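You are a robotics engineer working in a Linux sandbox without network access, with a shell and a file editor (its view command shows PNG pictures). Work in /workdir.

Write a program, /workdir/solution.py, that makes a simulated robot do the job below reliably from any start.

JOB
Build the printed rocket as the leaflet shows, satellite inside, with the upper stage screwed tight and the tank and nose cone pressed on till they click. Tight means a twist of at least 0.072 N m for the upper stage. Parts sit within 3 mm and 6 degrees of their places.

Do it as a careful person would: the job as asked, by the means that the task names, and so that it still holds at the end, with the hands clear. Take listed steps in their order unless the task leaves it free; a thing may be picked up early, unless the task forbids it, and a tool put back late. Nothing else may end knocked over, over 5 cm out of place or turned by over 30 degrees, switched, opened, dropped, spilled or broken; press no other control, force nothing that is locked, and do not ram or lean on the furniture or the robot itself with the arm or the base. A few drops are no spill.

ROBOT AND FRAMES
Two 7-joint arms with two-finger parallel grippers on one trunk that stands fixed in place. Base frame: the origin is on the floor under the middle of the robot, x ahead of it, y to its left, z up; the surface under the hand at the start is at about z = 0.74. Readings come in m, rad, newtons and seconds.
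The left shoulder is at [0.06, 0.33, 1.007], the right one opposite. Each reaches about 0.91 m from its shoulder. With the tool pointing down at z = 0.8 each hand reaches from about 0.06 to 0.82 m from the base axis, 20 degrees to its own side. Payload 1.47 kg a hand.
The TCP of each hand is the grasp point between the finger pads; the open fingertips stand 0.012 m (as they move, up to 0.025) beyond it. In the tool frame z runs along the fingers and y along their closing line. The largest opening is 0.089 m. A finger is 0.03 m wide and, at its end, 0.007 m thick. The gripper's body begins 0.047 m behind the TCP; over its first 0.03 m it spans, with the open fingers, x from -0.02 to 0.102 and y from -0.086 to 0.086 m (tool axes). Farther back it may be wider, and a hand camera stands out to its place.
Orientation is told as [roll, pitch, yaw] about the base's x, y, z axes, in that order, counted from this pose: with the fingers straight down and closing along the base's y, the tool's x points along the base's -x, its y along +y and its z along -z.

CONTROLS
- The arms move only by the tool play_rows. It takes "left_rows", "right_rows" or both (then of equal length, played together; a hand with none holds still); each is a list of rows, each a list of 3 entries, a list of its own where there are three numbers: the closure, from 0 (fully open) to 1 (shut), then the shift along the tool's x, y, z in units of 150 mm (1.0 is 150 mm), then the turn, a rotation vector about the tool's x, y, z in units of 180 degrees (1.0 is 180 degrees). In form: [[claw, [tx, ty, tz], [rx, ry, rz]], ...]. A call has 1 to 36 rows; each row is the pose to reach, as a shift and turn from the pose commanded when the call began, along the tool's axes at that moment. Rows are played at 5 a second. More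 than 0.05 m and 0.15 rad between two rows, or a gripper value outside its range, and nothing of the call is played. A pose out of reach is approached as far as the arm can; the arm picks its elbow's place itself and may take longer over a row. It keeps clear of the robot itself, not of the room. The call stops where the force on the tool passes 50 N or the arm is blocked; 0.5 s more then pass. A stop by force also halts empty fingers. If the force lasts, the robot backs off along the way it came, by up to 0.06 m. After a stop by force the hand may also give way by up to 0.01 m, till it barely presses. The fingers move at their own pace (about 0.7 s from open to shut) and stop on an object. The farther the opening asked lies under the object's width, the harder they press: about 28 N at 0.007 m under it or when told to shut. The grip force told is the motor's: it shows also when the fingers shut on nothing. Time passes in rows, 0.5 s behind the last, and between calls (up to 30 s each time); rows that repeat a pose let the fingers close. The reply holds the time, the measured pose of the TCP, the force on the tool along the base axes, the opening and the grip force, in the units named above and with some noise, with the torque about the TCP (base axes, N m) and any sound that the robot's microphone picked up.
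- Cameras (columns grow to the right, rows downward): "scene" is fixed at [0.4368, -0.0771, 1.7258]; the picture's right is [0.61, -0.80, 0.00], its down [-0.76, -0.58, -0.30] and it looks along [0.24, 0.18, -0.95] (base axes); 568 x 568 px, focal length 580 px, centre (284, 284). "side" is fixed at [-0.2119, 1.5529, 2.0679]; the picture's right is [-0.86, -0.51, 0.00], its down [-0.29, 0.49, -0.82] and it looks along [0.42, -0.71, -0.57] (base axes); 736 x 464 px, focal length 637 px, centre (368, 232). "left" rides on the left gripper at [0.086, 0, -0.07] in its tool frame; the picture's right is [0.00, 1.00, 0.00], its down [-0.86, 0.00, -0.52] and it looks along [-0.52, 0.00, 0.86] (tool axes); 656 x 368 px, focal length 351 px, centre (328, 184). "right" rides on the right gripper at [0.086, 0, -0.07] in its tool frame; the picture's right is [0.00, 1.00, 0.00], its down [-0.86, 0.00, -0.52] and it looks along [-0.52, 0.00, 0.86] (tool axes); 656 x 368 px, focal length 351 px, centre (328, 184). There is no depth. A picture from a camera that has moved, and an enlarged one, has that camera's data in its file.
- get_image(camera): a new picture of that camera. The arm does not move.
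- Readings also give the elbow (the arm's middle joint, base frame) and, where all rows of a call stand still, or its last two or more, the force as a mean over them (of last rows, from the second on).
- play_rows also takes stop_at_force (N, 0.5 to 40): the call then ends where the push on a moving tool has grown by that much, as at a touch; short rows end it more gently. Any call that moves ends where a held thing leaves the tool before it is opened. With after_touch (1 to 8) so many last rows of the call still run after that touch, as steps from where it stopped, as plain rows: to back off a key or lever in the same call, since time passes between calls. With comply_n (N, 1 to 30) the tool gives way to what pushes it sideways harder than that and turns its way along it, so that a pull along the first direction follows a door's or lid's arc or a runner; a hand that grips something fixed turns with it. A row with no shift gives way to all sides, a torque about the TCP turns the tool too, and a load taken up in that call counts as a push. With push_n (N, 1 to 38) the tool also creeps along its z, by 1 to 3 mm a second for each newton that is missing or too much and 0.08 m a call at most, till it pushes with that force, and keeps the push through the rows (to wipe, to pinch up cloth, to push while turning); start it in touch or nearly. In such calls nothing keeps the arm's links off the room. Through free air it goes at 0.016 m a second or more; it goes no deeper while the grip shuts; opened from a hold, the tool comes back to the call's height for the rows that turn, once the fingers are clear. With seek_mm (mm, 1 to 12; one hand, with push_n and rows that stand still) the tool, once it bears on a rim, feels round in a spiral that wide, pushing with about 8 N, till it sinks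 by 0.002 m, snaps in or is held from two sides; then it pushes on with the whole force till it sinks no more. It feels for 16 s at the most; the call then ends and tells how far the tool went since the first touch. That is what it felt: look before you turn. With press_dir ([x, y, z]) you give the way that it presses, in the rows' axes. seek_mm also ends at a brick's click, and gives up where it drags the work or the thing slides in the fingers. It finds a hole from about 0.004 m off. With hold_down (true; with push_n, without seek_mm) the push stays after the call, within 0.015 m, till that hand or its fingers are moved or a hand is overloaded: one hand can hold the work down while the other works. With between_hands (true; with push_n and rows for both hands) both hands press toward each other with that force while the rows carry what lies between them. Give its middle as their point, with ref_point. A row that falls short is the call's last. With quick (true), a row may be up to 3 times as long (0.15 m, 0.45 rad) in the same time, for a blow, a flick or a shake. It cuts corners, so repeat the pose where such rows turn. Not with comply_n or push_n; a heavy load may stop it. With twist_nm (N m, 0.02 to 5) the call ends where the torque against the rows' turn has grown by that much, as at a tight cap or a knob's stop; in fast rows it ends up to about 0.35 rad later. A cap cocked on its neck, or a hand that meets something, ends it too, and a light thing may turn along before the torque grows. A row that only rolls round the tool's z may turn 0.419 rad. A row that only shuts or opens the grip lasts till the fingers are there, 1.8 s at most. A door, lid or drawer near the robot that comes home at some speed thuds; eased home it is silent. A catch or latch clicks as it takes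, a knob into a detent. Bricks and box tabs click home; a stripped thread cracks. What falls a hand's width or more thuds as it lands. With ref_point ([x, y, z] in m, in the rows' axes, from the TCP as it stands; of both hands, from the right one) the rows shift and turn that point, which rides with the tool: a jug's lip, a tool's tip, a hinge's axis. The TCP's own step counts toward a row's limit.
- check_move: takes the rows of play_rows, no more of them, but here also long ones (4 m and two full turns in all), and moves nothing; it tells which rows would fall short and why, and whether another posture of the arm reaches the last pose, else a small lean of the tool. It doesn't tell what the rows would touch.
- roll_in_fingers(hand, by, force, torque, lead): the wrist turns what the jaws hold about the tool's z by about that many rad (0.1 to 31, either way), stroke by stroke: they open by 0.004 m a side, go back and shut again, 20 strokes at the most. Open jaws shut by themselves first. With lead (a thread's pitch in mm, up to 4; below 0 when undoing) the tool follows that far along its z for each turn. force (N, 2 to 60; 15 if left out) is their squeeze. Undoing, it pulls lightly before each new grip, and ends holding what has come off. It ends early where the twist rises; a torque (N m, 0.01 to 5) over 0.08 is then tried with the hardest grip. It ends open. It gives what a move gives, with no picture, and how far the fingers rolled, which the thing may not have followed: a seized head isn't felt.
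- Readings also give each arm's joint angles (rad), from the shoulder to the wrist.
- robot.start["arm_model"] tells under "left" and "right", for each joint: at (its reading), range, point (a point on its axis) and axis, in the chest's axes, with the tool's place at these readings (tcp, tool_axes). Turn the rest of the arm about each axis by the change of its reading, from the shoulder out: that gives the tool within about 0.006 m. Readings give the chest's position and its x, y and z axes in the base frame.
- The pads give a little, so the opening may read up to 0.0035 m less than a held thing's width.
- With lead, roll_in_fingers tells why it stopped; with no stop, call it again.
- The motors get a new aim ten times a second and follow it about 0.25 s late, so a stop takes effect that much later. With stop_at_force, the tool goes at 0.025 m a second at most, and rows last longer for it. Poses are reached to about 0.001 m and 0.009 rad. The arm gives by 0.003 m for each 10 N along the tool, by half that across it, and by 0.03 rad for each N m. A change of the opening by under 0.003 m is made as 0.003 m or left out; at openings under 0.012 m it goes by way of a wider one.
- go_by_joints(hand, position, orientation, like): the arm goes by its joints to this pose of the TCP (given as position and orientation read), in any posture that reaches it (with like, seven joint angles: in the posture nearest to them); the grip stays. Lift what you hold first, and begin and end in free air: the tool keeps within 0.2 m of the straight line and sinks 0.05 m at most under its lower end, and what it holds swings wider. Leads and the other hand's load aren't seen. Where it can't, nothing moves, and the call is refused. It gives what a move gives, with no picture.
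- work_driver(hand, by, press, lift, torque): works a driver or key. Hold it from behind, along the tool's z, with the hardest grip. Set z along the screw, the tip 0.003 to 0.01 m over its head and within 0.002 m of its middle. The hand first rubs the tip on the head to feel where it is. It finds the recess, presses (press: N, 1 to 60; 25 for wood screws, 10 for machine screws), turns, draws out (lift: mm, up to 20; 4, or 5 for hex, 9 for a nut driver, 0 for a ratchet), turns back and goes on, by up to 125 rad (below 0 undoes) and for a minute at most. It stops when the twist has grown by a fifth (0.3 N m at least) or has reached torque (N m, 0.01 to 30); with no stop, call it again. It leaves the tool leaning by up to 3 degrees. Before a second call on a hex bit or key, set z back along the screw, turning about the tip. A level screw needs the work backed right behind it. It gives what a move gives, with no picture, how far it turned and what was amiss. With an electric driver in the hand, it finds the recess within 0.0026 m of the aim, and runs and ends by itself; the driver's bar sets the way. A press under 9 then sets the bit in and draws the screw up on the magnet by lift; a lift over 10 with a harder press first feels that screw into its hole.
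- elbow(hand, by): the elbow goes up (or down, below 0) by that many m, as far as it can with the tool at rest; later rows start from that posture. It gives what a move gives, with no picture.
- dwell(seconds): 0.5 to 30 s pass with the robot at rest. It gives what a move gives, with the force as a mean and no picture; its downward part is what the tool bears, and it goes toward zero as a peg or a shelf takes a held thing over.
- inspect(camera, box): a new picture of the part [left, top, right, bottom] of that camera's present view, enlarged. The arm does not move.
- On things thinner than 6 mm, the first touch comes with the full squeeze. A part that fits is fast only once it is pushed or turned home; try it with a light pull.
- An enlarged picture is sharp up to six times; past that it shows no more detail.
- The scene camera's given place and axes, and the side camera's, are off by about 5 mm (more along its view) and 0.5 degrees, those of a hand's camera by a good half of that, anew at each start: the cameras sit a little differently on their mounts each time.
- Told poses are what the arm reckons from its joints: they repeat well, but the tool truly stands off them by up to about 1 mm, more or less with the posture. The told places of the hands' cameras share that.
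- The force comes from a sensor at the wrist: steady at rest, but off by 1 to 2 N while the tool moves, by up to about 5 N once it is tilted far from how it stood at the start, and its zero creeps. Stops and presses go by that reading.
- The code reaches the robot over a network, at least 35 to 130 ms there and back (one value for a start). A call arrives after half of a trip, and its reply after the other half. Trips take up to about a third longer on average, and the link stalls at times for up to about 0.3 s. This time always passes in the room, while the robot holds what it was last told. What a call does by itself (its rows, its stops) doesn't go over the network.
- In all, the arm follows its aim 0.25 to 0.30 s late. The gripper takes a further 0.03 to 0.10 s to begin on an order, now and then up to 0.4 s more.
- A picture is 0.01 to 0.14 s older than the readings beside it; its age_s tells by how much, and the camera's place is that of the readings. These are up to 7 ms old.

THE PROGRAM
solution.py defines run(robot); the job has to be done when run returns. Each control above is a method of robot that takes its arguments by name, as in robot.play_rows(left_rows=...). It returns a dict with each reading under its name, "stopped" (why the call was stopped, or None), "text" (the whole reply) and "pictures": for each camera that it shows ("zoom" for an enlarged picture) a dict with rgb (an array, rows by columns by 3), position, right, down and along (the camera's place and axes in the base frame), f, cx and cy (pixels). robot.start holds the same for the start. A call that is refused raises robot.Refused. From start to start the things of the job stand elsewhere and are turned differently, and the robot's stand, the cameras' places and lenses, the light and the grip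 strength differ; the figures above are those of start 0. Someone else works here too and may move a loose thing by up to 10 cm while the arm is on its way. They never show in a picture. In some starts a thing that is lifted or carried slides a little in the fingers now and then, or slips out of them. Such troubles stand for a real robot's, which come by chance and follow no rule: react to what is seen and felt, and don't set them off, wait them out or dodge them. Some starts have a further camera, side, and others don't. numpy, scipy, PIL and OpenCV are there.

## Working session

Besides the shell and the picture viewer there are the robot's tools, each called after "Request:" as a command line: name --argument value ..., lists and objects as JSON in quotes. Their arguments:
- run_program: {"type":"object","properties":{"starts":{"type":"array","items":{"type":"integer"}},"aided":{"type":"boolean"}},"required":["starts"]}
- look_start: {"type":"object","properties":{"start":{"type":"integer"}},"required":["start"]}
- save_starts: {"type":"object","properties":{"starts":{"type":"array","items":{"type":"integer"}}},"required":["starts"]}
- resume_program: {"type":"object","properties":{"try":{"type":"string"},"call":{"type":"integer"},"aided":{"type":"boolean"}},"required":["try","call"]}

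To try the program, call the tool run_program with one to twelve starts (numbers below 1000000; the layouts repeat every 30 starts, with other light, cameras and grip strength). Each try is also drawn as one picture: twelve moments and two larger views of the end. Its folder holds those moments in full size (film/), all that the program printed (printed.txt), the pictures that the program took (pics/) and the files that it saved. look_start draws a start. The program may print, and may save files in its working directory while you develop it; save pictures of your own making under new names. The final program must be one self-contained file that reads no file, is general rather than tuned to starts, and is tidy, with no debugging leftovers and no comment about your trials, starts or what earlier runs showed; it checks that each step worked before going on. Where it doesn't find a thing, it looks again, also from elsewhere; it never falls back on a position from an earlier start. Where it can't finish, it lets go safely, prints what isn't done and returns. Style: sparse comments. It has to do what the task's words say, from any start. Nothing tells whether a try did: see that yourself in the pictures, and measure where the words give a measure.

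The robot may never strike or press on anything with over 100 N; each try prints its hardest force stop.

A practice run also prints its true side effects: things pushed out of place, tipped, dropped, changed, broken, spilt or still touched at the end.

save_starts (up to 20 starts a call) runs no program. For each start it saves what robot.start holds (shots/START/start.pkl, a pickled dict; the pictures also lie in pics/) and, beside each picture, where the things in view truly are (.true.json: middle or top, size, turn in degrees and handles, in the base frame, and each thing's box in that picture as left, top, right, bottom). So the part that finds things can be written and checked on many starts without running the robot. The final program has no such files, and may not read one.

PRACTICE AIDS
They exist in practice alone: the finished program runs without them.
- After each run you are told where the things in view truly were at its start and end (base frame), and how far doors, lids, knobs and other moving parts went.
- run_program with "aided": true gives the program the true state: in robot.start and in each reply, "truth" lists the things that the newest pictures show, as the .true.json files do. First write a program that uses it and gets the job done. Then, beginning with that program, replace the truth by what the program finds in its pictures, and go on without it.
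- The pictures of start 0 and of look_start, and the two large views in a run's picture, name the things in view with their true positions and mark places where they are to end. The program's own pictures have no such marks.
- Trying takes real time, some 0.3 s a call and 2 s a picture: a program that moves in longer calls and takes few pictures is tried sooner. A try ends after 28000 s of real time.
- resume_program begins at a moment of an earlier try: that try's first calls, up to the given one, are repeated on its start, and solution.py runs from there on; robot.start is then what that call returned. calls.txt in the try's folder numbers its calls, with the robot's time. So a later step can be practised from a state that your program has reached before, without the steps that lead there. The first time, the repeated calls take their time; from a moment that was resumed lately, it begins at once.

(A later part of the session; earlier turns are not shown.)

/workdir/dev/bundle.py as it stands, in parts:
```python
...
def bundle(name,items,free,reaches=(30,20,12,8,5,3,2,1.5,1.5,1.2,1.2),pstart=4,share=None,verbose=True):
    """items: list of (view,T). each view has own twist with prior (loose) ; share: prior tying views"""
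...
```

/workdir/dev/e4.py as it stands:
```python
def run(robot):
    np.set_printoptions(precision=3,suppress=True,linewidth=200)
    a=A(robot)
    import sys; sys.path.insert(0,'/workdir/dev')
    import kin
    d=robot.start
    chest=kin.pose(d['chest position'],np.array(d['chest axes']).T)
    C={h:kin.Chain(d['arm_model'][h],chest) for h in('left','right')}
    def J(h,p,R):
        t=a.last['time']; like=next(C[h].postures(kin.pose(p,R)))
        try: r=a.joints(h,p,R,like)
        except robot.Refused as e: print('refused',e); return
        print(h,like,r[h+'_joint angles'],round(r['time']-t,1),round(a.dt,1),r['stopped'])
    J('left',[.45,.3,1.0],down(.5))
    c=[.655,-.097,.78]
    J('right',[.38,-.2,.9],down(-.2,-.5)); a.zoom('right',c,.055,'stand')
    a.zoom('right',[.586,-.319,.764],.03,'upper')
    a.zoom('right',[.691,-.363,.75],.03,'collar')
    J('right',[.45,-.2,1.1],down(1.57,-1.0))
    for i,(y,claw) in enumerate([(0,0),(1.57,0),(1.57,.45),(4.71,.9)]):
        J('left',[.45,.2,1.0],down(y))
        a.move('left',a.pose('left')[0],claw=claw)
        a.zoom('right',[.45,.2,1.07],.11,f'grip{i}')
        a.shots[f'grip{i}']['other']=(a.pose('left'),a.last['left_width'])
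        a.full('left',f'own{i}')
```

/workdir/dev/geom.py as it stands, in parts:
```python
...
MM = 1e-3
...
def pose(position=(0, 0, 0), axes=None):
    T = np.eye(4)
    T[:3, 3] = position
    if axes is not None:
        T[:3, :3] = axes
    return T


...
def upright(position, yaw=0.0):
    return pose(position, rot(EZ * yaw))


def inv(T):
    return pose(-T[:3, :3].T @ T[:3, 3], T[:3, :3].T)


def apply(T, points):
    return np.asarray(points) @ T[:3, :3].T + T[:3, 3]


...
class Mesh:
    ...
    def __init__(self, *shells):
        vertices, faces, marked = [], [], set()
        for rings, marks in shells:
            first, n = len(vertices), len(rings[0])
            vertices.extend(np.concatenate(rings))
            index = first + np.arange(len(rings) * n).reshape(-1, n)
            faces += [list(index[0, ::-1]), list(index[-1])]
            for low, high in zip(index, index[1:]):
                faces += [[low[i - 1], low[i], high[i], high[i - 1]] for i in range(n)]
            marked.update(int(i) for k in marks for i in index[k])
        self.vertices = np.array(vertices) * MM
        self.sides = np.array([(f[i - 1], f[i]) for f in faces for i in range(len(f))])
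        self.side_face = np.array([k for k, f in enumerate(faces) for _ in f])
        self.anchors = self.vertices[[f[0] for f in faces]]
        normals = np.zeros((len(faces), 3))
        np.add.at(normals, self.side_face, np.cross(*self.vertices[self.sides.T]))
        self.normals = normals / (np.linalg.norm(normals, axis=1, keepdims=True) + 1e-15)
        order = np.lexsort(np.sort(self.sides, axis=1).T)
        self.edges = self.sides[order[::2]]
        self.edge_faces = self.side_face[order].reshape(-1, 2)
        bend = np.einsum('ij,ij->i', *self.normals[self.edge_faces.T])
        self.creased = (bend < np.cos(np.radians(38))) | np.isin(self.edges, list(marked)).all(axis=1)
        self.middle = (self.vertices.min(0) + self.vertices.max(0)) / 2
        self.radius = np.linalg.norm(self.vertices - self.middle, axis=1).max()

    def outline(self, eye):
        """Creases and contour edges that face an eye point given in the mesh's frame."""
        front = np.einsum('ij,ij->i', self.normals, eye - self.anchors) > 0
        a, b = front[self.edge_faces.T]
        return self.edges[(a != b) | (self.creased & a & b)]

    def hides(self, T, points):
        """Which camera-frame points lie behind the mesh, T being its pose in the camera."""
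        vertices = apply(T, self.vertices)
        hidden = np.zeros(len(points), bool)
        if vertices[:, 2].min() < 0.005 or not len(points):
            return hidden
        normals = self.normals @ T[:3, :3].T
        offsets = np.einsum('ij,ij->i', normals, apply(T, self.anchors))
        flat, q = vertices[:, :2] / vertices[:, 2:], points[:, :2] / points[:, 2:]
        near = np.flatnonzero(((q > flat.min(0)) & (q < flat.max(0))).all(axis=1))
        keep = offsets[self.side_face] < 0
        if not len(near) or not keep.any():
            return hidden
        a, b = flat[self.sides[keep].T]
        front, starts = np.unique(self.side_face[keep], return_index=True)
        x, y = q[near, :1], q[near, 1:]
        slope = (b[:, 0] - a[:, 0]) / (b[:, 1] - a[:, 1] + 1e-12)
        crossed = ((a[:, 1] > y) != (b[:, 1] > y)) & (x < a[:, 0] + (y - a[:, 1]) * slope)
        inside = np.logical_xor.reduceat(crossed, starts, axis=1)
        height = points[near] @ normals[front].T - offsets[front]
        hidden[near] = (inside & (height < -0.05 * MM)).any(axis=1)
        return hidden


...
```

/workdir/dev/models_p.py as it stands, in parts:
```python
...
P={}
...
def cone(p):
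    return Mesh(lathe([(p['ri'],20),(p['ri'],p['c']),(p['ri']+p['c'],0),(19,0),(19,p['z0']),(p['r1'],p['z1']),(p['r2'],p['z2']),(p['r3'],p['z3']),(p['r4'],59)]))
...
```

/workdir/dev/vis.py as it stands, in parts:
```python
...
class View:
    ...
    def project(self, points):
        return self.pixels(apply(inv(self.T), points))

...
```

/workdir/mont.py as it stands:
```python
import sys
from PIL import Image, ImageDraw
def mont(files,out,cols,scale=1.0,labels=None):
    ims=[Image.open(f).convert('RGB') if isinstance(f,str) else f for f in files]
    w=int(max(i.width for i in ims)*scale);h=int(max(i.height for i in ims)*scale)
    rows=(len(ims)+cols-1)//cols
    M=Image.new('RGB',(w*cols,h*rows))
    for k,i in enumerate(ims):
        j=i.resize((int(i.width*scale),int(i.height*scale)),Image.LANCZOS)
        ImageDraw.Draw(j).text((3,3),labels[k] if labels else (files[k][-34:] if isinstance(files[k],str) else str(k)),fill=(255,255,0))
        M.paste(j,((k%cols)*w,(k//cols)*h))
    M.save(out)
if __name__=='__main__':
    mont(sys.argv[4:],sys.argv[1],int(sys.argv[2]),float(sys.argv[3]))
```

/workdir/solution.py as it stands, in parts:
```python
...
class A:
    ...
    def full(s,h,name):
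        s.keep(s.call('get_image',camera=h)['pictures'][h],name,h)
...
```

View /workdir/start0/pics/000_scene.png

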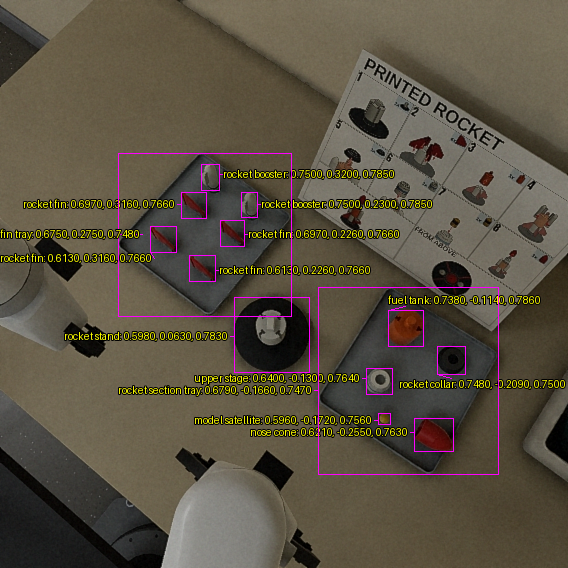

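```bash
cd /workdir && ls runs/003_start0 runs/003_start0/pics runs/004_start0 runs/005_start0 runs/006_start0 v; cat runs/009_start1/printed.txt | head -40
```

```text
runs/003_start0:
calls.txt
film
film.png
fins.png
finsL.png
leaf.png
leaf1.png
leaf2.png
leaf3.png
leaf4.png
pics
printed.txt
secs.png
secsR.png
solution.py
stand.png
standL.png

runs/003_start0/pics:
000_left.json
000_left.png
000_right.json
000_right.png
000_scene.json
000_scene.png
000_side.json
000_side.png
001_zoom.json
001_zoom.png
002_zoom.json
002_zoom.png
003_zoom.json
003_zoom.png
004_zoom.json
004_zoom.png
005_zoom.json
005_zoom.png
006_zoom.json
006_zoom.png
007_zoom.json
007_zoom.png
008_zoom.json
008_zoom.png
009_zoom.json
009_zoom.png
010_zoom.json
010_zoom.png
011_zoom.json
011_zoom.png
012_left.json
012_left.png

runs/004_start0:
boost0.png
boost1.png
boost2.png
calls.txt
collar0.png
collar1.png
cone0.png
cone1.png
film
film.png
fin0.png
fin1.png
fin2.png
fin3.png
fin4.png
fin5.png
grip.png
pics
printed.txt
sat0.png
sat1.png
shots.pkl
solution.py
stand0.png
stand1.png
stand2.png
stand3.png
stand4.png
stand5.png
standfull0.png
standfull2.png
tank0.png
tank1.png
upper0.png
upper1.png

runs/005_start0:
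calls.txt
film
film.png
fingers0.5.png
fingers0.png
fingers1.png
heldstand.png
other.png
pics
printed.txt
scene.png
shots.pkl
side.png
solution.py

runs/006_start0:
bside0.png
bside1.png
bside2.png
bsidez0.png
bsidez1.png
bsidez2.png
calls.txt
film
film.png
finside0.png
finside1.png
finside2.png
finside3.png
finsidefull.png
heldboost.png
heldfin.png
heldfinz.png
pics
printed.txt
shots.pkl
solution.py

v:
a.png
b.png
c.png
d.png
m1.png
m2.png
left [ 0.077 -0.283  0.     2.238 -0.     1.187 -2.565] [0.098, -0.283, -0.023, 2.236, -0.003, 1.19, -2.566] 1.3 0.9 None
right [ 0.483 -0.568  0.     2.894 -0.668  0.511 -1.918] [0.497, -0.569, -0.01, 2.89, -0.675, 0.524, -1.911] 2.0 1.3 None
right [-0.191 -0.253  0.     2.177  0.974  1.533  1.173] [-0.182, -0.25, -0.007, 2.173, 0.969, 1.532, 1.178] 5.2 2.4 None
left [ 0.322 -0.215  0.     2.174 -0.     1.183 -2.82 ] [0.318, -0.215, 0.003, 2.173, -0.003, 1.187, -2.819] 1.8 1.4 None
left [ 0.322 -0.214  0.     2.173 -0.     1.183 -1.25 ] [0.325, -0.216, -0.003, 2.175, 0.002, 1.182, -1.251] 3.2 1.6 None
left [ 0.322 -0.214  0.     2.173 -0.     1.183 -1.25 ] [0.325, -0.216, -0.003, 2.175, 0.002, 1.182, -1.253] 1.3 0.6 None
left [ 0.322 -0.215  0.     2.174 -0.     1.183  1.89 ] [0.246, -0.216, 0.07, 2.176, 0.014, 1.18, 1.876] 4.9 2.7 None
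```

```bash
cd /workdir && python3 mont.py v/a.png 3 1.0 runs/003_start0/leaf1.png runs/003_start0/leaf2.png runs/003_start0/leaf3.png runs/003_start0/leaf4.png runs/003_start0/fins.png runs/003_start0/secs.png; python3 mont.py v/b.png 3 1.0 runs/005_start0/fingers0.png runs/005_start0/fingers0.5.png runs/005_start0/heldstand.png runs/006_start0/heldfin.png runs/006_start0/heldfinz.png runs/006_start0/heldboost.png runs/004_start0/fin1.png runs/004_start0/standfull0.png runs/004_start0/boost1.png runs/004_start0/upper0.png runs/004_start0/sat0.png runs/004_start0/collar0.png
```

```text
(no output)
```

View /workdir/v/a.png

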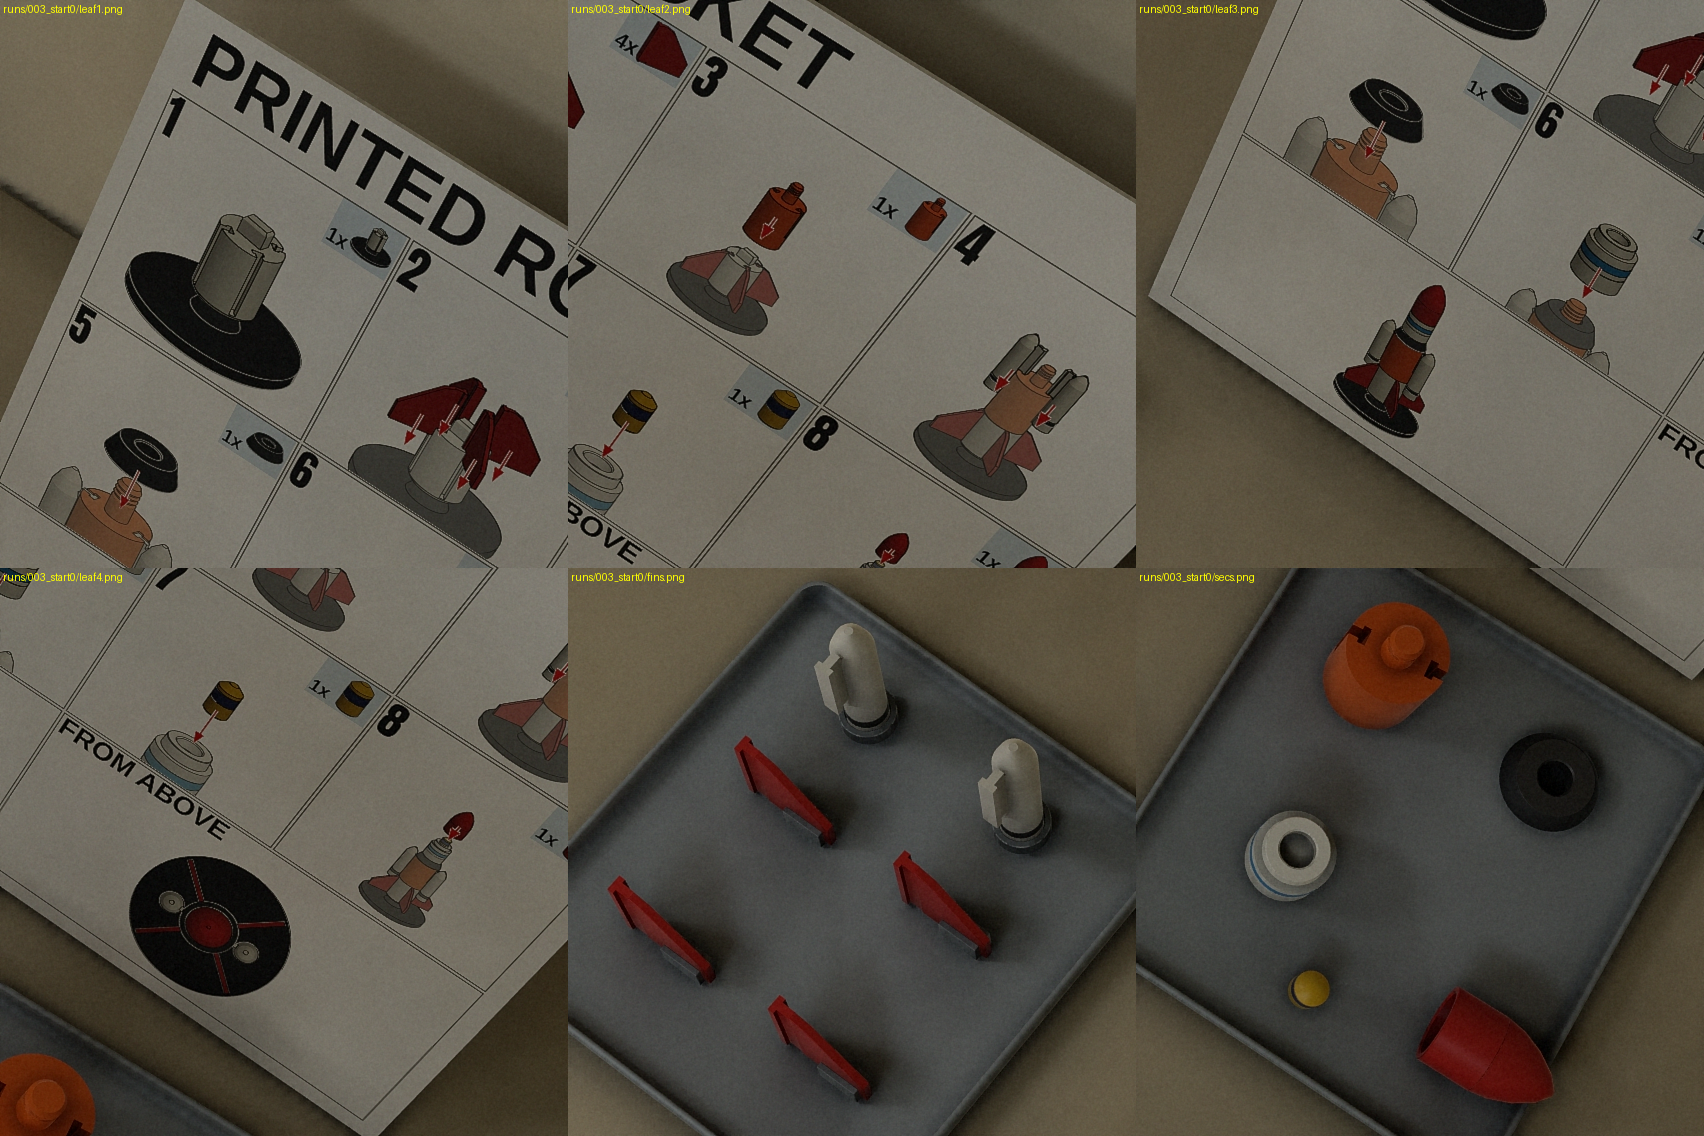

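View /workdir/v/b.png

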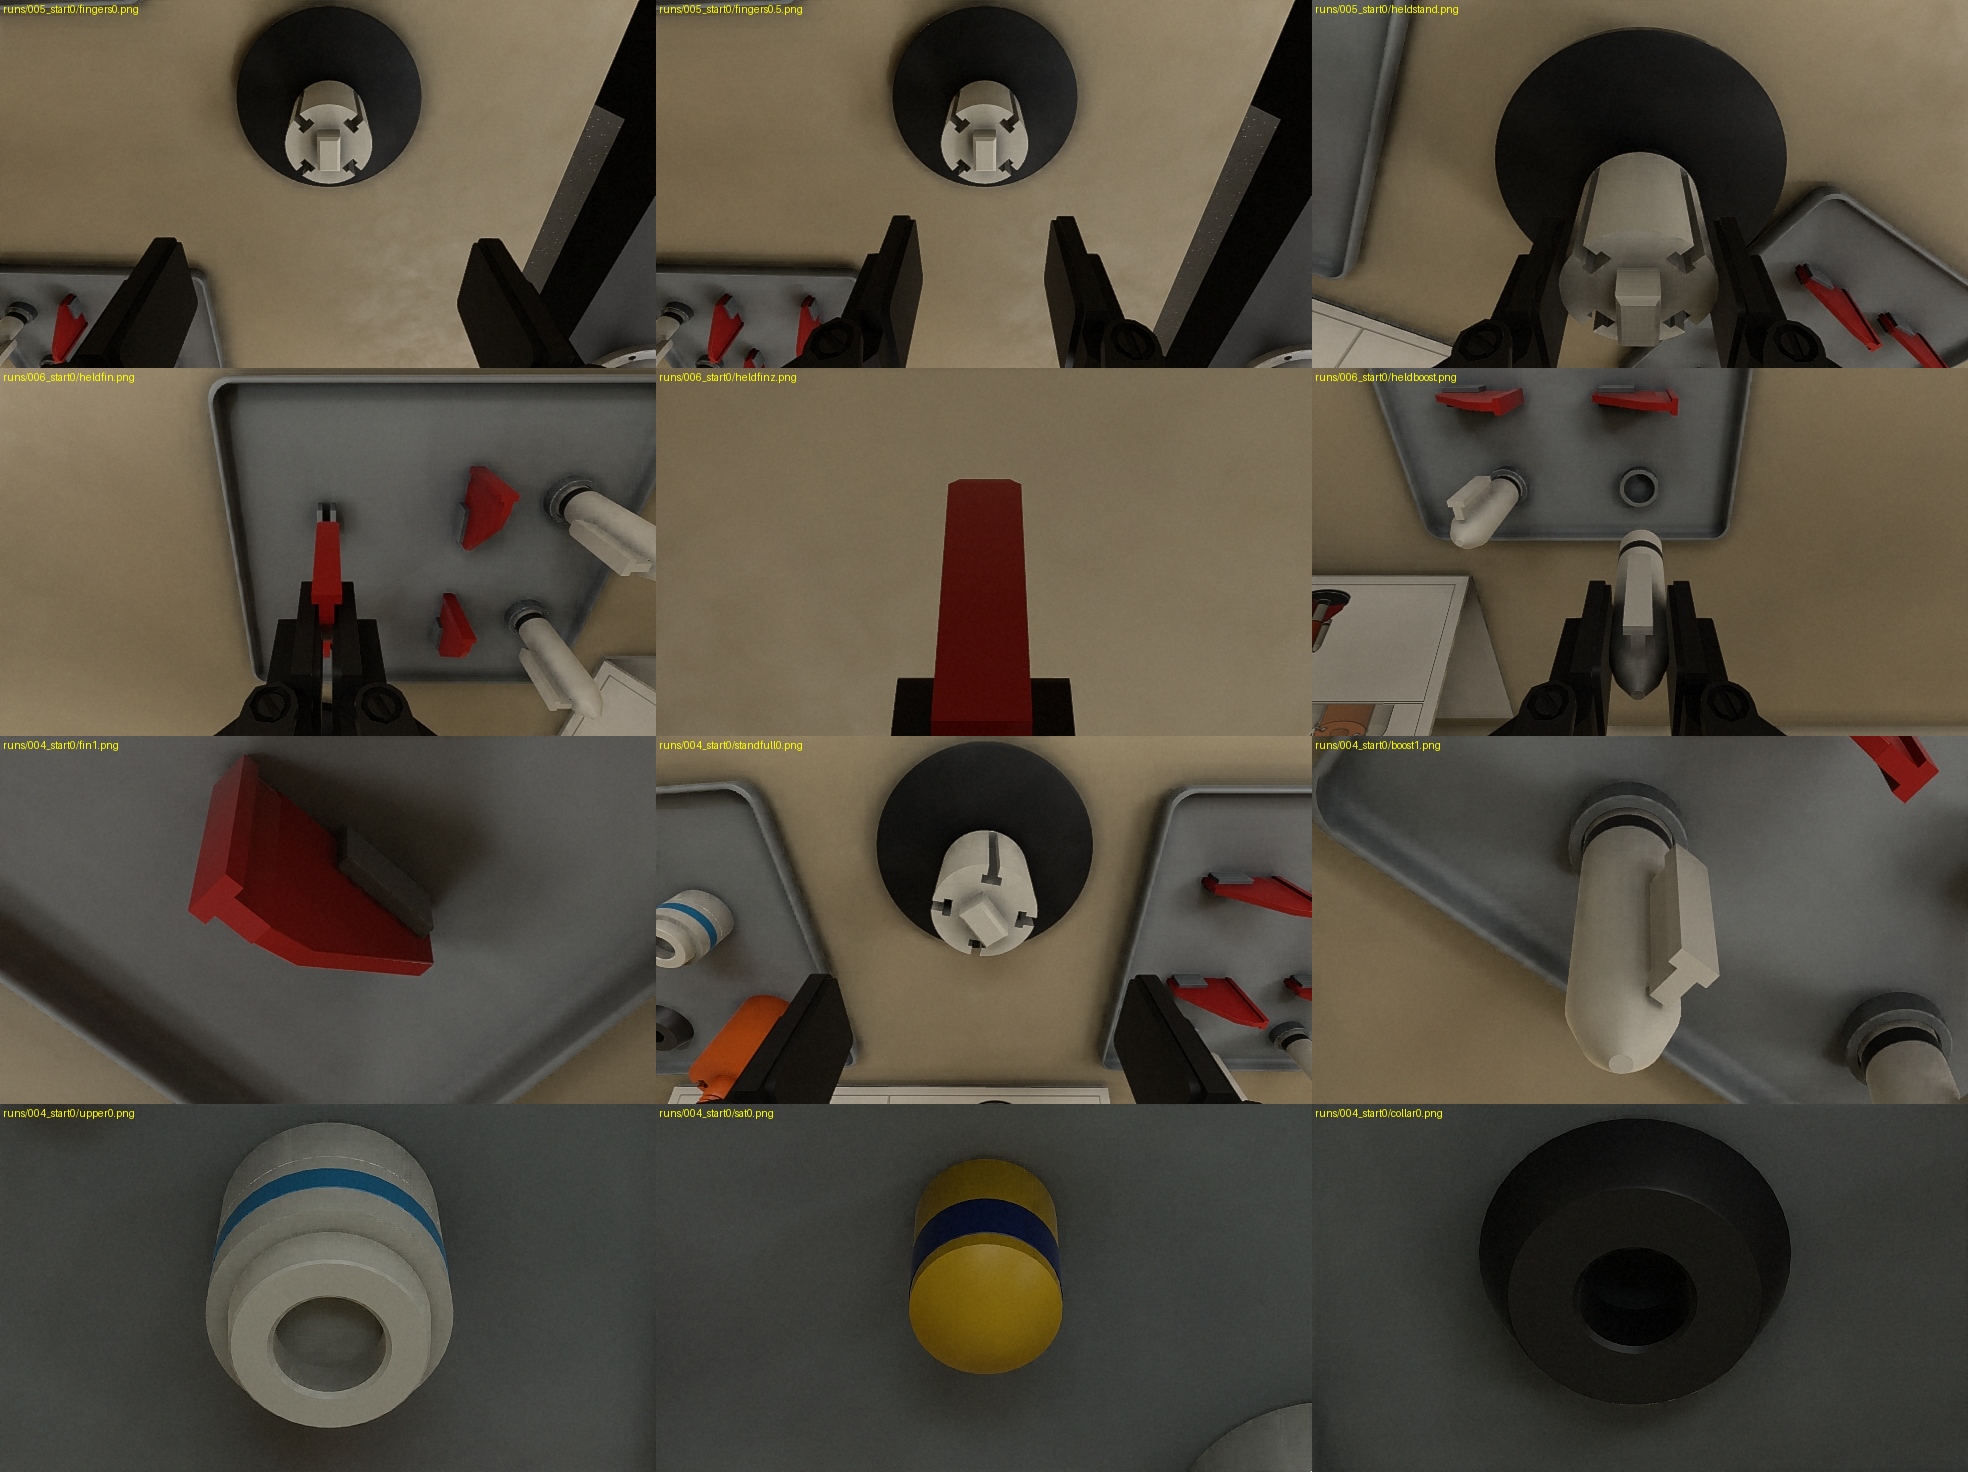

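```bash
cd /workdir && cat > dev/m1.py <<'EOF'
import sys,pickle; sys.path.insert(0,'/workdir/dev'); sys.path.insert(0,'/workdir')
from vis import *
from mont import mont
from PIL import Image
S=pickle.load(open('/workdir/runs/009_start1/shots.pkl','rb'))
out=[]
for k,ax in [('grip0',0),('grip1',1),('grip2',1),('grip3',1)]:
    p=S[k]; v=View(p); (pos,R),w=p['other']; T=pose(pos,R)
    print(k,w)
    # rectify on tool plane
    a=np.arange(-110,110,.4); z=np.arange(-190,40,.4)
    A,Z=np.meshgrid(a,z); P=np.zeros(A.shape+(3,)); P[...,ax]=A*MM; P[...,2]=Z*MM
    px=v.project(apply(T,P)).astype(np.float32)
    im=cv2.remap(v.rgb,px,None,cv2.INTER_CUBIC); im=np.ascontiguousarray((255*(im/255.)**.6).astype('uint8'))
    for x in range(-100,110,20):
        cv2.line(im,(int((x+110)/.4),0),(int((x+110)/.4),600),(0,120,255),1); cv2.putText(im,str(x),(int((x+110)/.4),25),0,.35,(255,0,0))
    for x in range(-180,40,20):
        cv2.line(im,(0,int((x+190)/.4)),(600,int((x+190)/.4)),(0,120,255),1); cv2.putText(im,str(x),(0,int((x+190)/.4)),0,.35,(255,0,0))
    out.append(Image.fromarray(im)); print(apply(inv(T),v.T[:3,3]))
mont(out,'/workdir/v/a.png',2,1.4)
EOF
python3 dev/m1.py; python3 mont.py v/b.png 6 0.55 $(for s in $(seq 0 29); do echo shots/$s/pics/000_scene.png; done)
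```

```text
grip0 0.0888
[ 1.32999911e-04 -5.05398225e-01 -6.80163655e-02]
grip1 0.0888
[ 0.50592968 -0.00162018 -0.06558827]
grip2 0.0487
[ 0.50592968 -0.00162018 -0.06558827]
grip3 0.008
[-0.5055603   0.00246691 -0.06770646]
```

View /workdir/v/a.png

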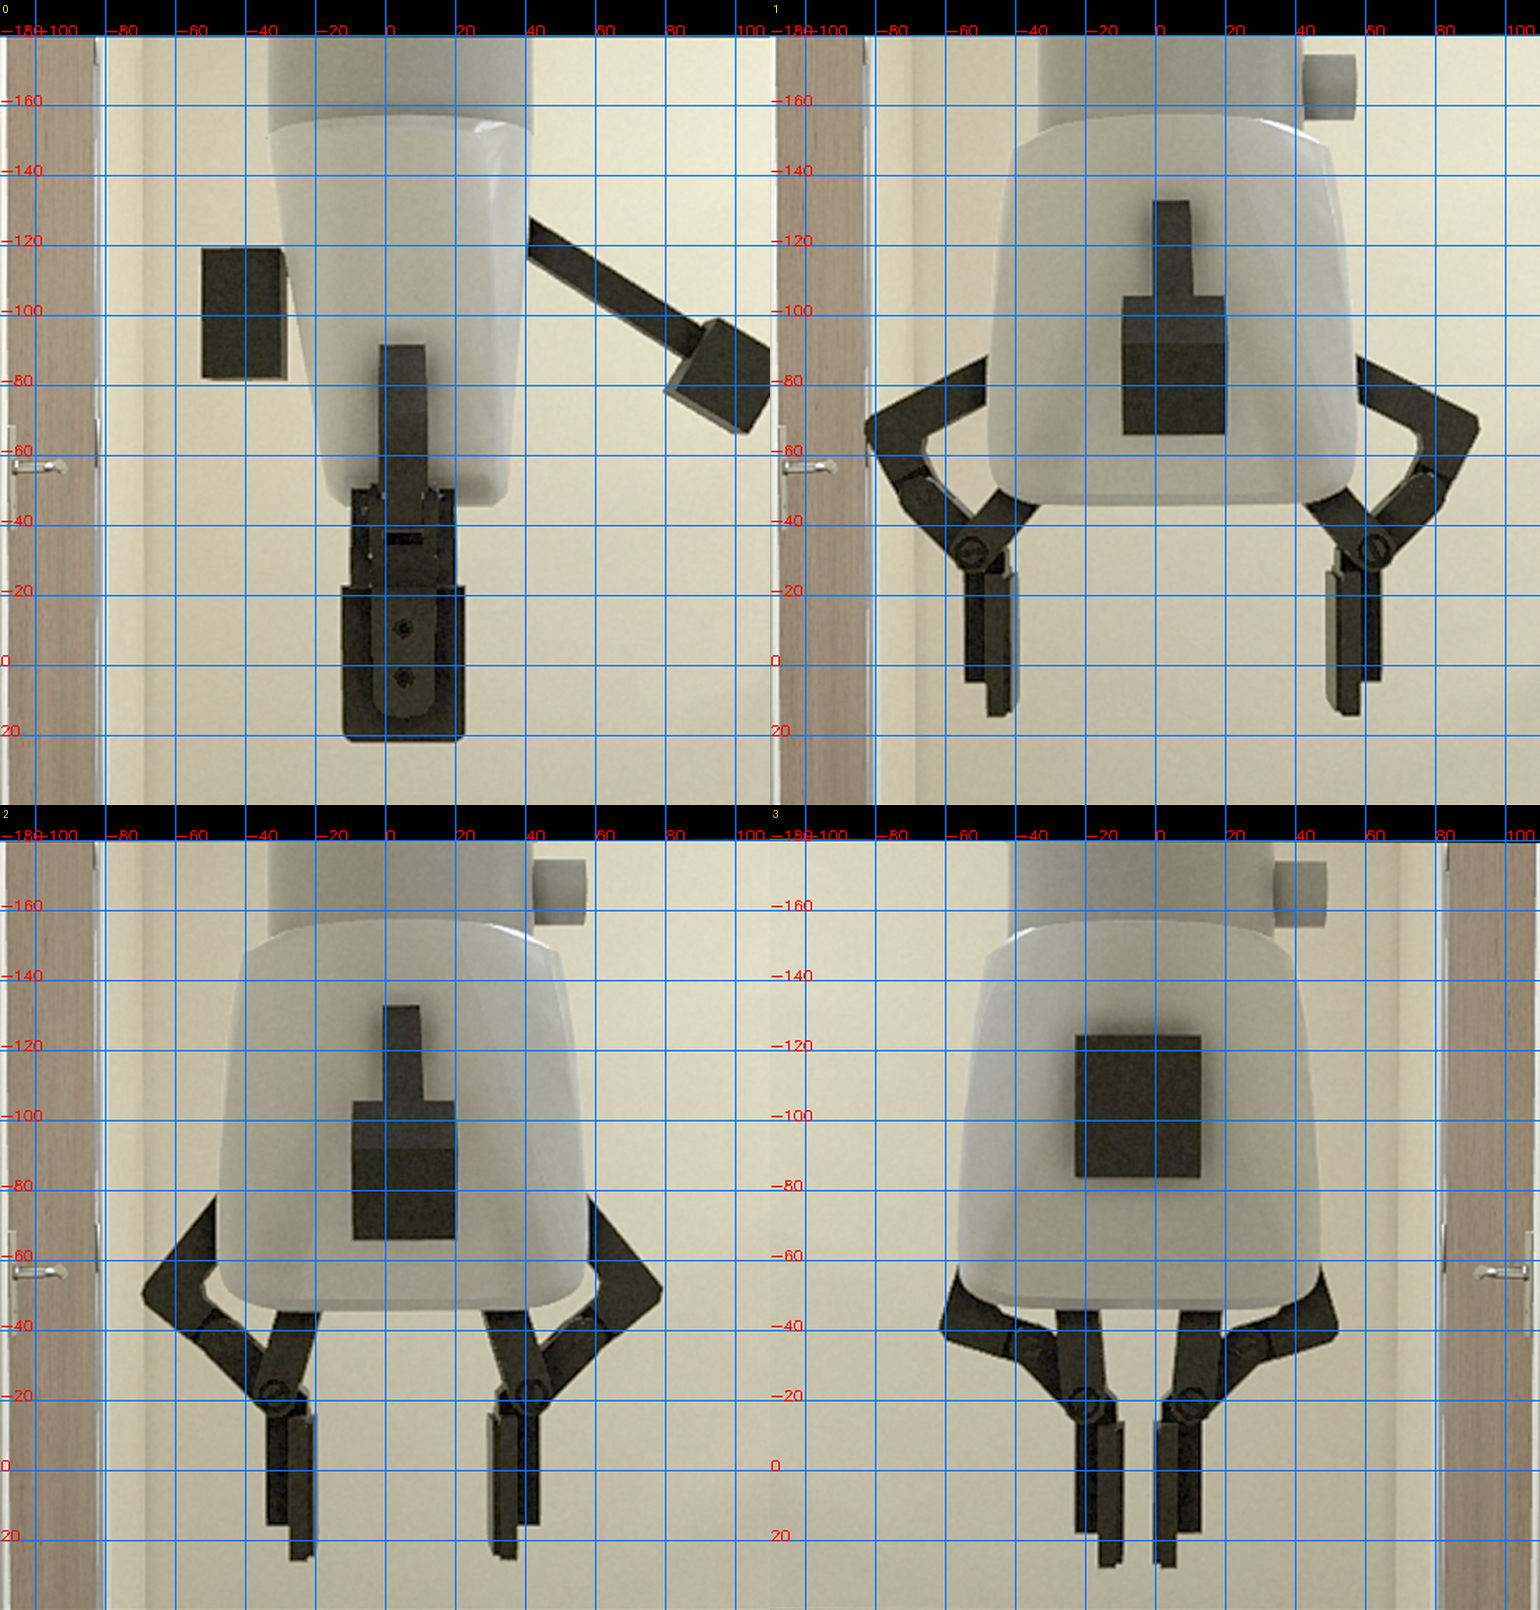

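View /workdir/v/b.png

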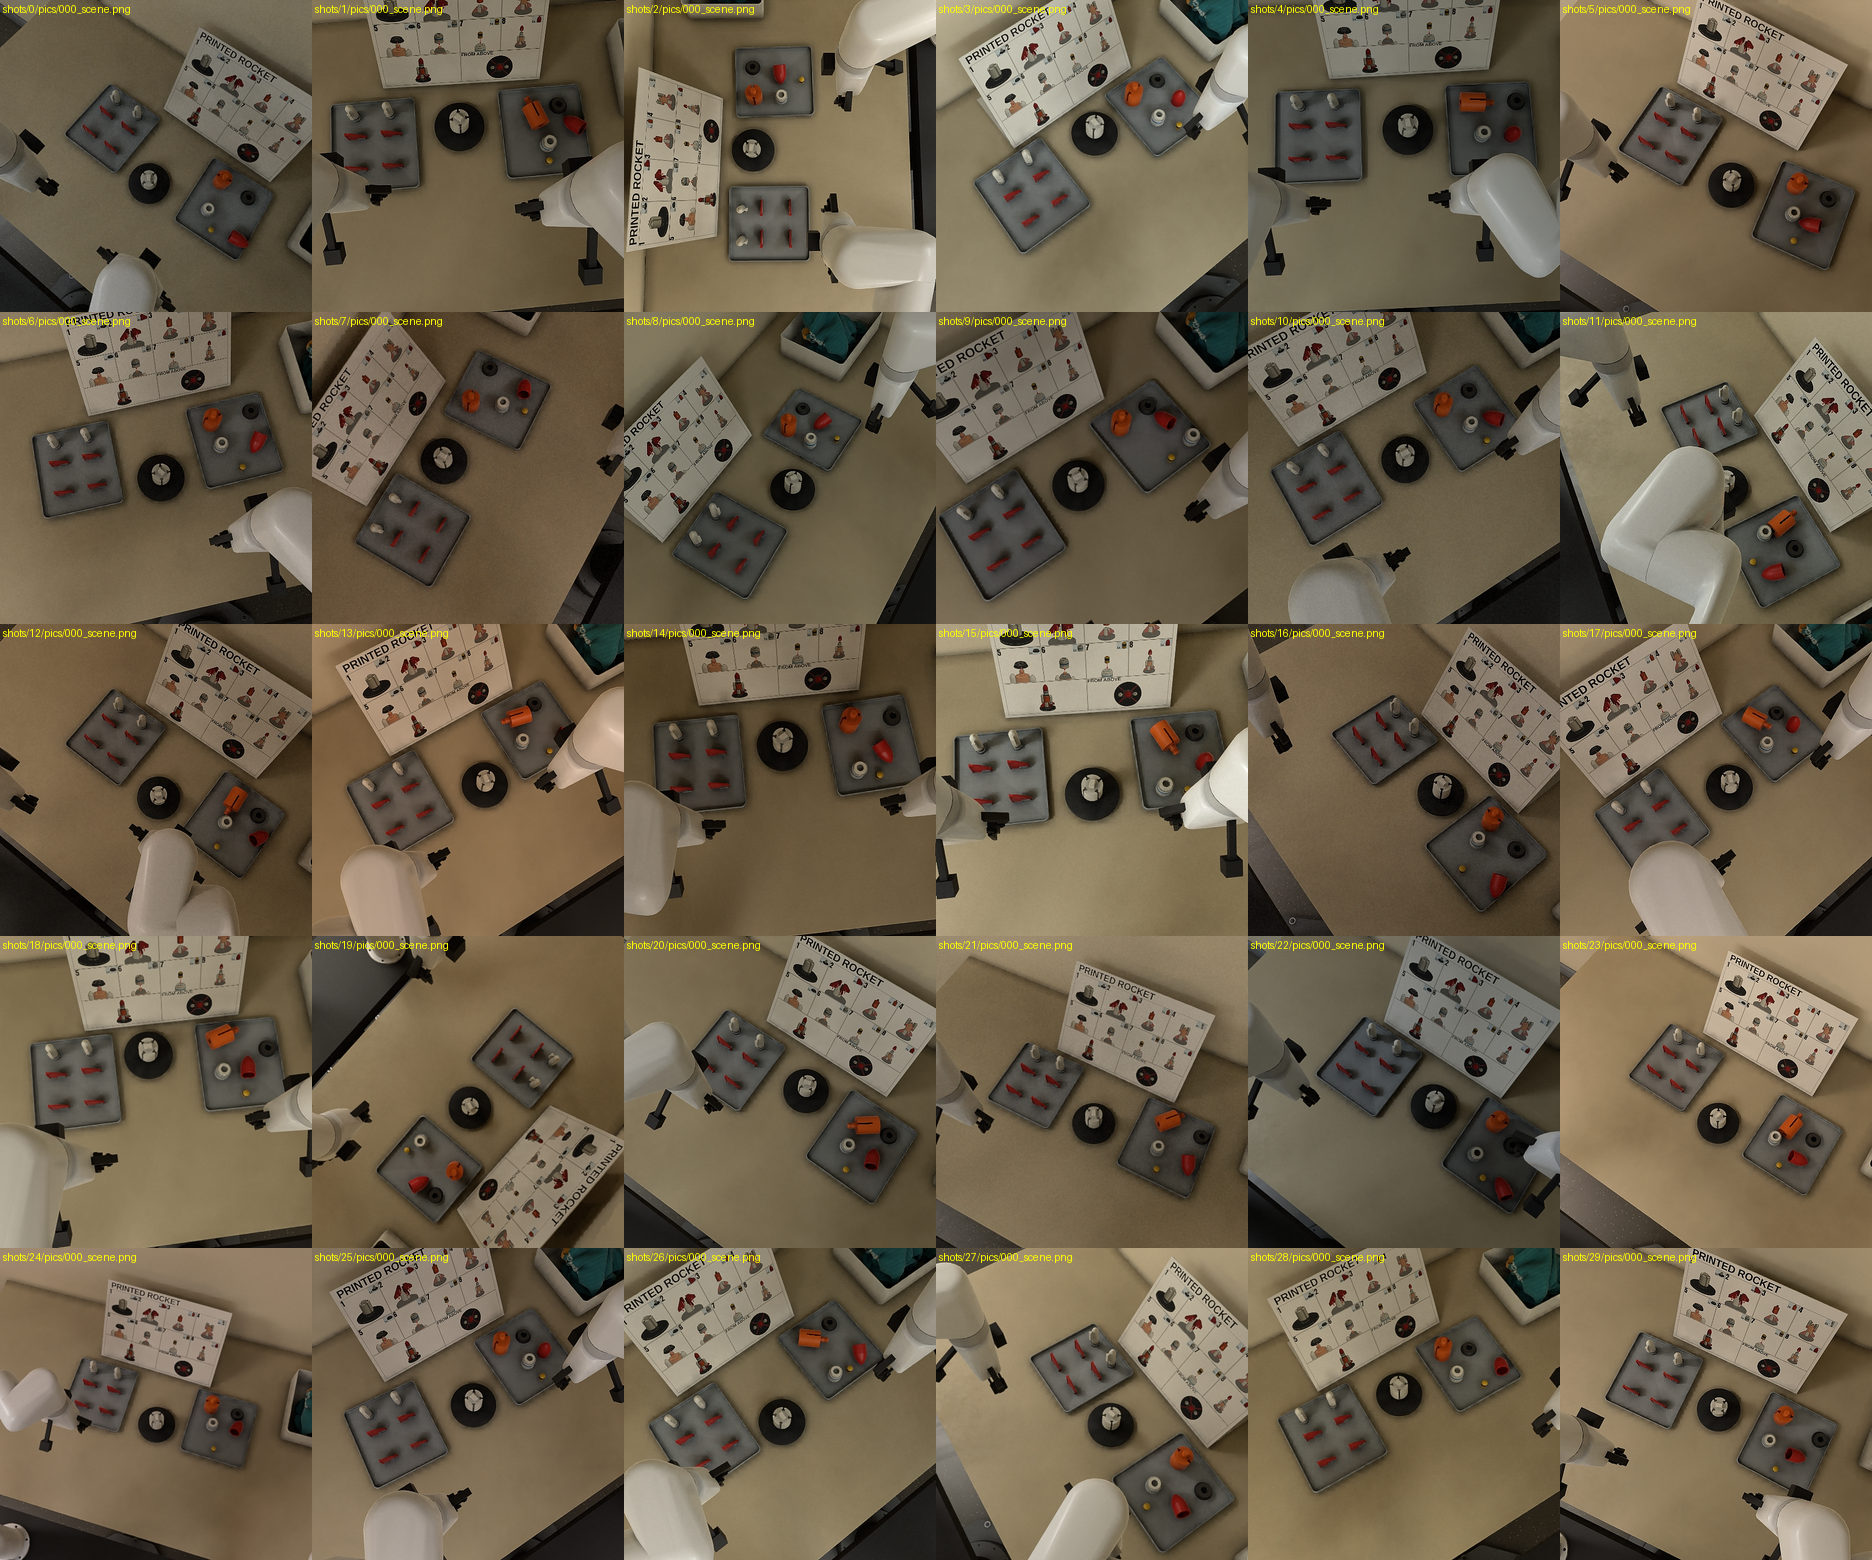

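```bash
cd /workdir && mkdir -p src
cat > src/s0_head.py <<'EOF'
"""Builds the printed rocket: fins, tank, boosters, collar, upper stage, satellite, nose cone.

Parts are found by fitting their edge models to the pictures. The stand is drawn to where
both hands reach it from above, and a part that lies is set upright by passing it from hand
to hand. Each part is measured in the fingers, felt into its place and checked there.
"""
from collections import namedtuple
from functools import cached_property, lru_cache
from itertools import product

import cv2
import numpy as np
from scipy.optimize import least_squares
from scipy.spatial import cKDTree
from scipy.spatial.transform import Rotation

MM, DEG = 1e-3, np.pi / 180
EX, EY, EZ = np.eye(3)
TABLE = 0.74
EOF
cat > src/s1_geom.py <<'EOF'
# ---------------------------------------------------------------- geometry

def rot(vector):
    return Rotation.from_rotvec(vector).as_matrix()


def rotvec(matrix):
    return Rotation.from_matrix(matrix).as_rotvec()


def pose(position=(0, 0, 0), axes=None):
    T = np.eye(4)
    T[:3, 3] = position
    if axes is not None:
        T[:3, :3] = axes
    return T


def frame(position, axes):
    return pose(position, Rotation.from_matrix(np.transpose(axes)).as_matrix())


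def shift(x=0.0, y=0.0, z=0.0):
    return pose((x, y, z))


def turn(axis, angle):
    return pose(axes=rot(np.asarray(axis, float) * angle))


def inv(T):
    return pose(-T[:3, :3].T @ T[:3, 3], T[:3, :3].T)


def apply(T, points):
    return np.asarray(points) @ T[:3, :3].T + T[:3, 3]


def from_twist(twist):
    return pose(twist[:3], rot(twist[3:]))


def to_twist(T):
    return np.r_[T[:3, 3], rotvec(T[:3, :3])]


def norm(v):
    return np.linalg.norm(v, axis=-1)


def unit(v):
    return np.asarray(v, float) / norm(v)


def wrap(angle, period=2 * np.pi):
    return (angle + period / 2) % period - period / 2


def bearing(v):
    return float(np.arctan2(v[1], v[0]))


def angle_between(a, b):
    return float(np.arccos(np.clip(unit(a) @ unit(b), -1, 1)))


def apart(A, B):
    """Distance and angle between two poses."""
    return norm(A[:3, 3] - B[:3, 3]), norm(rotvec(A[:3, :3].T @ B[:3, :3]))


def swing(a, b):
    """The smallest turn that takes direction a to direction b."""
    axis = np.cross(a, b)
    return turn(axis / (norm(axis) + 1e-12), angle_between(a, b))


# ---------------------------------------------------------------- meshes

Shell = namedtuple('Shell', 'rings stripes seams', defaults=((), ()))


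class Mesh:
    """Closed shells lofted through rings of points (mm). Stripes show as edges, seams never do."""

    def __init__(self, *shells):
        vertices, faces, ring_of, stripes, seams = [], [], [], [], []
        for shell in shells:
            first, n = len(vertices), len(shell.rings[0])
            vertices.extend(np.concatenate(shell.rings))
            index = first + np.arange(len(shell.rings) * n).reshape(-1, n)
            faces += [list(index[0, ::-1]), list(index[-1])]
            for low, high in zip(index, index[1:]):
                faces += [[low[i - 1], low[i], high[i], high[i - 1]] for i in range(n)]
            ring_of.extend(np.repeat(index[:, 0], n))
            stripes += [index[k, 0] for k in shell.stripes]
            seams += [index[k, 0] for k in shell.seams]
        self.vertices = np.array(vertices) * MM
        self.sides = np.array([(f[i - 1], f[i]) for f in faces for i in range(len(f))])
        self.side_face = np.array([k for k, f in enumerate(faces) for _ in f])
        self.anchors = self.vertices[[f[0] for f in faces]]
        normals = np.zeros((len(faces), 3))
        np.add.at(normals, self.side_face, np.cross(*self.vertices[self.sides.T]))
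        self.normals = normals / (norm(normals)[:, None] + 1e-15)
        order = np.lexsort(np.sort(self.sides, axis=1).T)
        self.edges = self.sides[order[::2]]
        self.edge_faces = self.side_face[order].reshape(-1, 2)
        a, b = np.array(ring_of)[self.edges.T]
        bend = np.einsum('ij,ij->i', *self.normals[self.edge_faces.T])
        self.creased = (bend < np.cos(38 * DEG)) | ((a == b) & np.isin(a, stripes))
        self.shown = ~((a == b) & np.isin(a, seams))
        self.middle = (self.vertices.min(0) + self.vertices.max(0)) / 2
        self.radius = norm(self.vertices - self.middle).max()

    @cached_property
    def points(self):
        """Points along all edges, a few millimetres apart."""
        ends = self.vertices[self.edges]
        points = np.concatenate([np.linspace(a, b, int(norm(b - a) / 0.002) + 2) for a, b in ends])
        return points[np.unique(np.floor(points / 0.003), axis=0, return_index=True)[1]]

    def outline(self, eye):
        """Creases and contour edges that face an eye point given in the mesh's frame."""
        front = np.einsum('ij,ij->i', self.normals, eye - self.anchors) > 0
        a, b = front[self.edge_faces.T]
        return self.edges[self.shown & ((a != b) | (self.creased & a & b))]

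    def hides(self, T, points):
        """Which camera-frame points lie behind the mesh, T being its pose in the camera."""
        vertices = apply(T, self.vertices)
        hidden = np.zeros(len(points), bool)
        if vertices[:, 2].min() < 0.005:
            return hidden
        flat, q = vertices[:, :2] / vertices[:, 2:], points[:, :2] / points[:, 2:]
        near = np.flatnonzero(((q > flat.min(0)) & (q < flat.max(0))).all(axis=1))
        if not len(near):
            return hidden
        normals = self.normals @ T[:3, :3].T
        offsets = np.einsum('ij,ij->i', normals, apply(T, self.anchors))
        facing = offsets[self.side_face] < 0
        a, b = flat[self.sides[facing].T].astype(np.float32)
        front, starts = np.unique(self.side_face[facing], return_index=True)
        x, y = q[near].T.astype(np.float32)[:, :, None]
        slope = (b[:, 0] - a[:, 0]) / (b[:, 1] - a[:, 1] + 1e-12)
        crossed = ((a[:, 1] > y) != (b[:, 1] > y)) & (x < a[:, 0] + (y - a[:, 1]) * slope)
        inside = np.logical_xor.reduceat(crossed, starts, axis=1)
        height = points[near] @ normals[front].T - offsets[front]
        hidden[near] = (inside & (height < -0.05 * MM)).any(axis=1)
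        return hidden


def lathe(profile, n=36, **marks):
    a = np.arange(n) * 2 * np.pi / n
    return Shell([np.c_[r * np.cos(a), r * np.sin(a), np.full(n, z)] for r, z in profile], **marks)


def loft(*levels, **marks):
    return Shell([np.c_[np.array(outline, float), np.full(len(outline), z)] for outline, z in levels], **marks)


def rectangle(x0, x1, y0, y1):
    return [(x0, y0), (x1, y0), (x1, y1), (x0, y1)]


def block(x0, x1, y0, y1, z0, z1):
    return loft((rectangle(x0, x1, y0, y1), z0), (rectangle(x0, x1, y0, y1), z1))
EOF
cat > dev/lib.py <<'EOF'
import glob,sys,os,pickle
sys.path.insert(0,'/workdir')
for _f in sorted(glob.glob('/workdir/src/s*.py')):
    if os.path.basename(_f)[1]<=os.environ.get('UPTO','9'): exec(compile(open(_f).read(),_f,'exec'))
from mont import mont
from PIL import Image
np.set_printoptions(precision=3,suppress=True,linewidth=200)
EOF
cat > dev/m2.py <<'EOF'
from bundle import *
sys.path.insert(0,'/workdir'); from mont import mont
S=pickle.load(open('/workdir/runs/007_start1/shots.pkl','rb'))
S9=pickle.load(open('/workdir/runs/009_start1/shots.pkl','rb'))
MP.P['tank']=dict(floor=15,lip=18.9,head=4.35,neck=2.35,z0=20,z1=60,r=8,z2=81,r2=6.4)
RE=(25,20,15,12,10,8,6,5,4,3,2,2,1.5,1.5,1.2,1.2,1,1)
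def rectify(v,T,ax,a,b,res=.1):
    A,B=np.meshgrid(np.arange(*a,res),np.arange(*b,res)); P=np.zeros(A.shape+(3,)); P[...,ax[0]]=A*MM; P[...,ax[1]]=B*MM
    im=cv2.remap(v.rgb,v.project(apply(T,P)).astype(np.float32),None,cv2.INTER_CUBIC); im=np.ascontiguousarray((255*(im/255.)**.6).astype('uint8'))
    for x in range(int(a[0]),int(a[1]),5):
        u=int((x-a[0])/res); cv2.line(im,(u,0),(u,1000),(0,120,255),1); cv2.putText(im,str(x),(u,12),0,.35,(255,255,255))
    for x in range(int(b[0]),int(b[1]),5):
        u=int((x-b[0])/res); cv2.line(im,(0,u),(1000,u),(0,120,255),1); cv2.putText(im,str(x),(0,u),0,.35,(255,255,255))
    return Image.fromarray(im)
best=None
out=[]
for spin in (20,-20):
    T=upright([.672,-.291,.768],np.radians(19))@turn(EY,-np.pi/2)@shift(z=-.042)@turn(EZ,np.radians(spin))
    ims,Ts=bundle('tank',[(View(S[f'tank{i}']),T) for i in range(3)],[],reaches=RE,share=[.005]*3+[.03,.03,.3])
    out+=ims
mont(out,'/workdir/v/b.png',3,.8)
pickle.dump(Ts,open('/tmp/Ts.pkl','wb'))
EOF
cd dev && python3 m2.py
```

```text
tank 
   0.4 [ 710.76 -276.    765.19] [ 67.8  -86.97 -50.11]
   0.64 [ 709.9  -275.17  772.16] [-95.12 -85.82 113.56]
   0.46 [ 710.53 -281.96  768.7 ] [-85.56 -49.8  104.82]
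tank 
   0.36 [ 711.63 -275.47  764.33] [ 91.03 -74.94 -72.54]
   0.61 [ 709.95 -275.16  772.05] [ 92.11 -79.   -73.54]
   0.61 [ 710.62 -281.89  768.86] [-10.88 -87.07  29.18]
```

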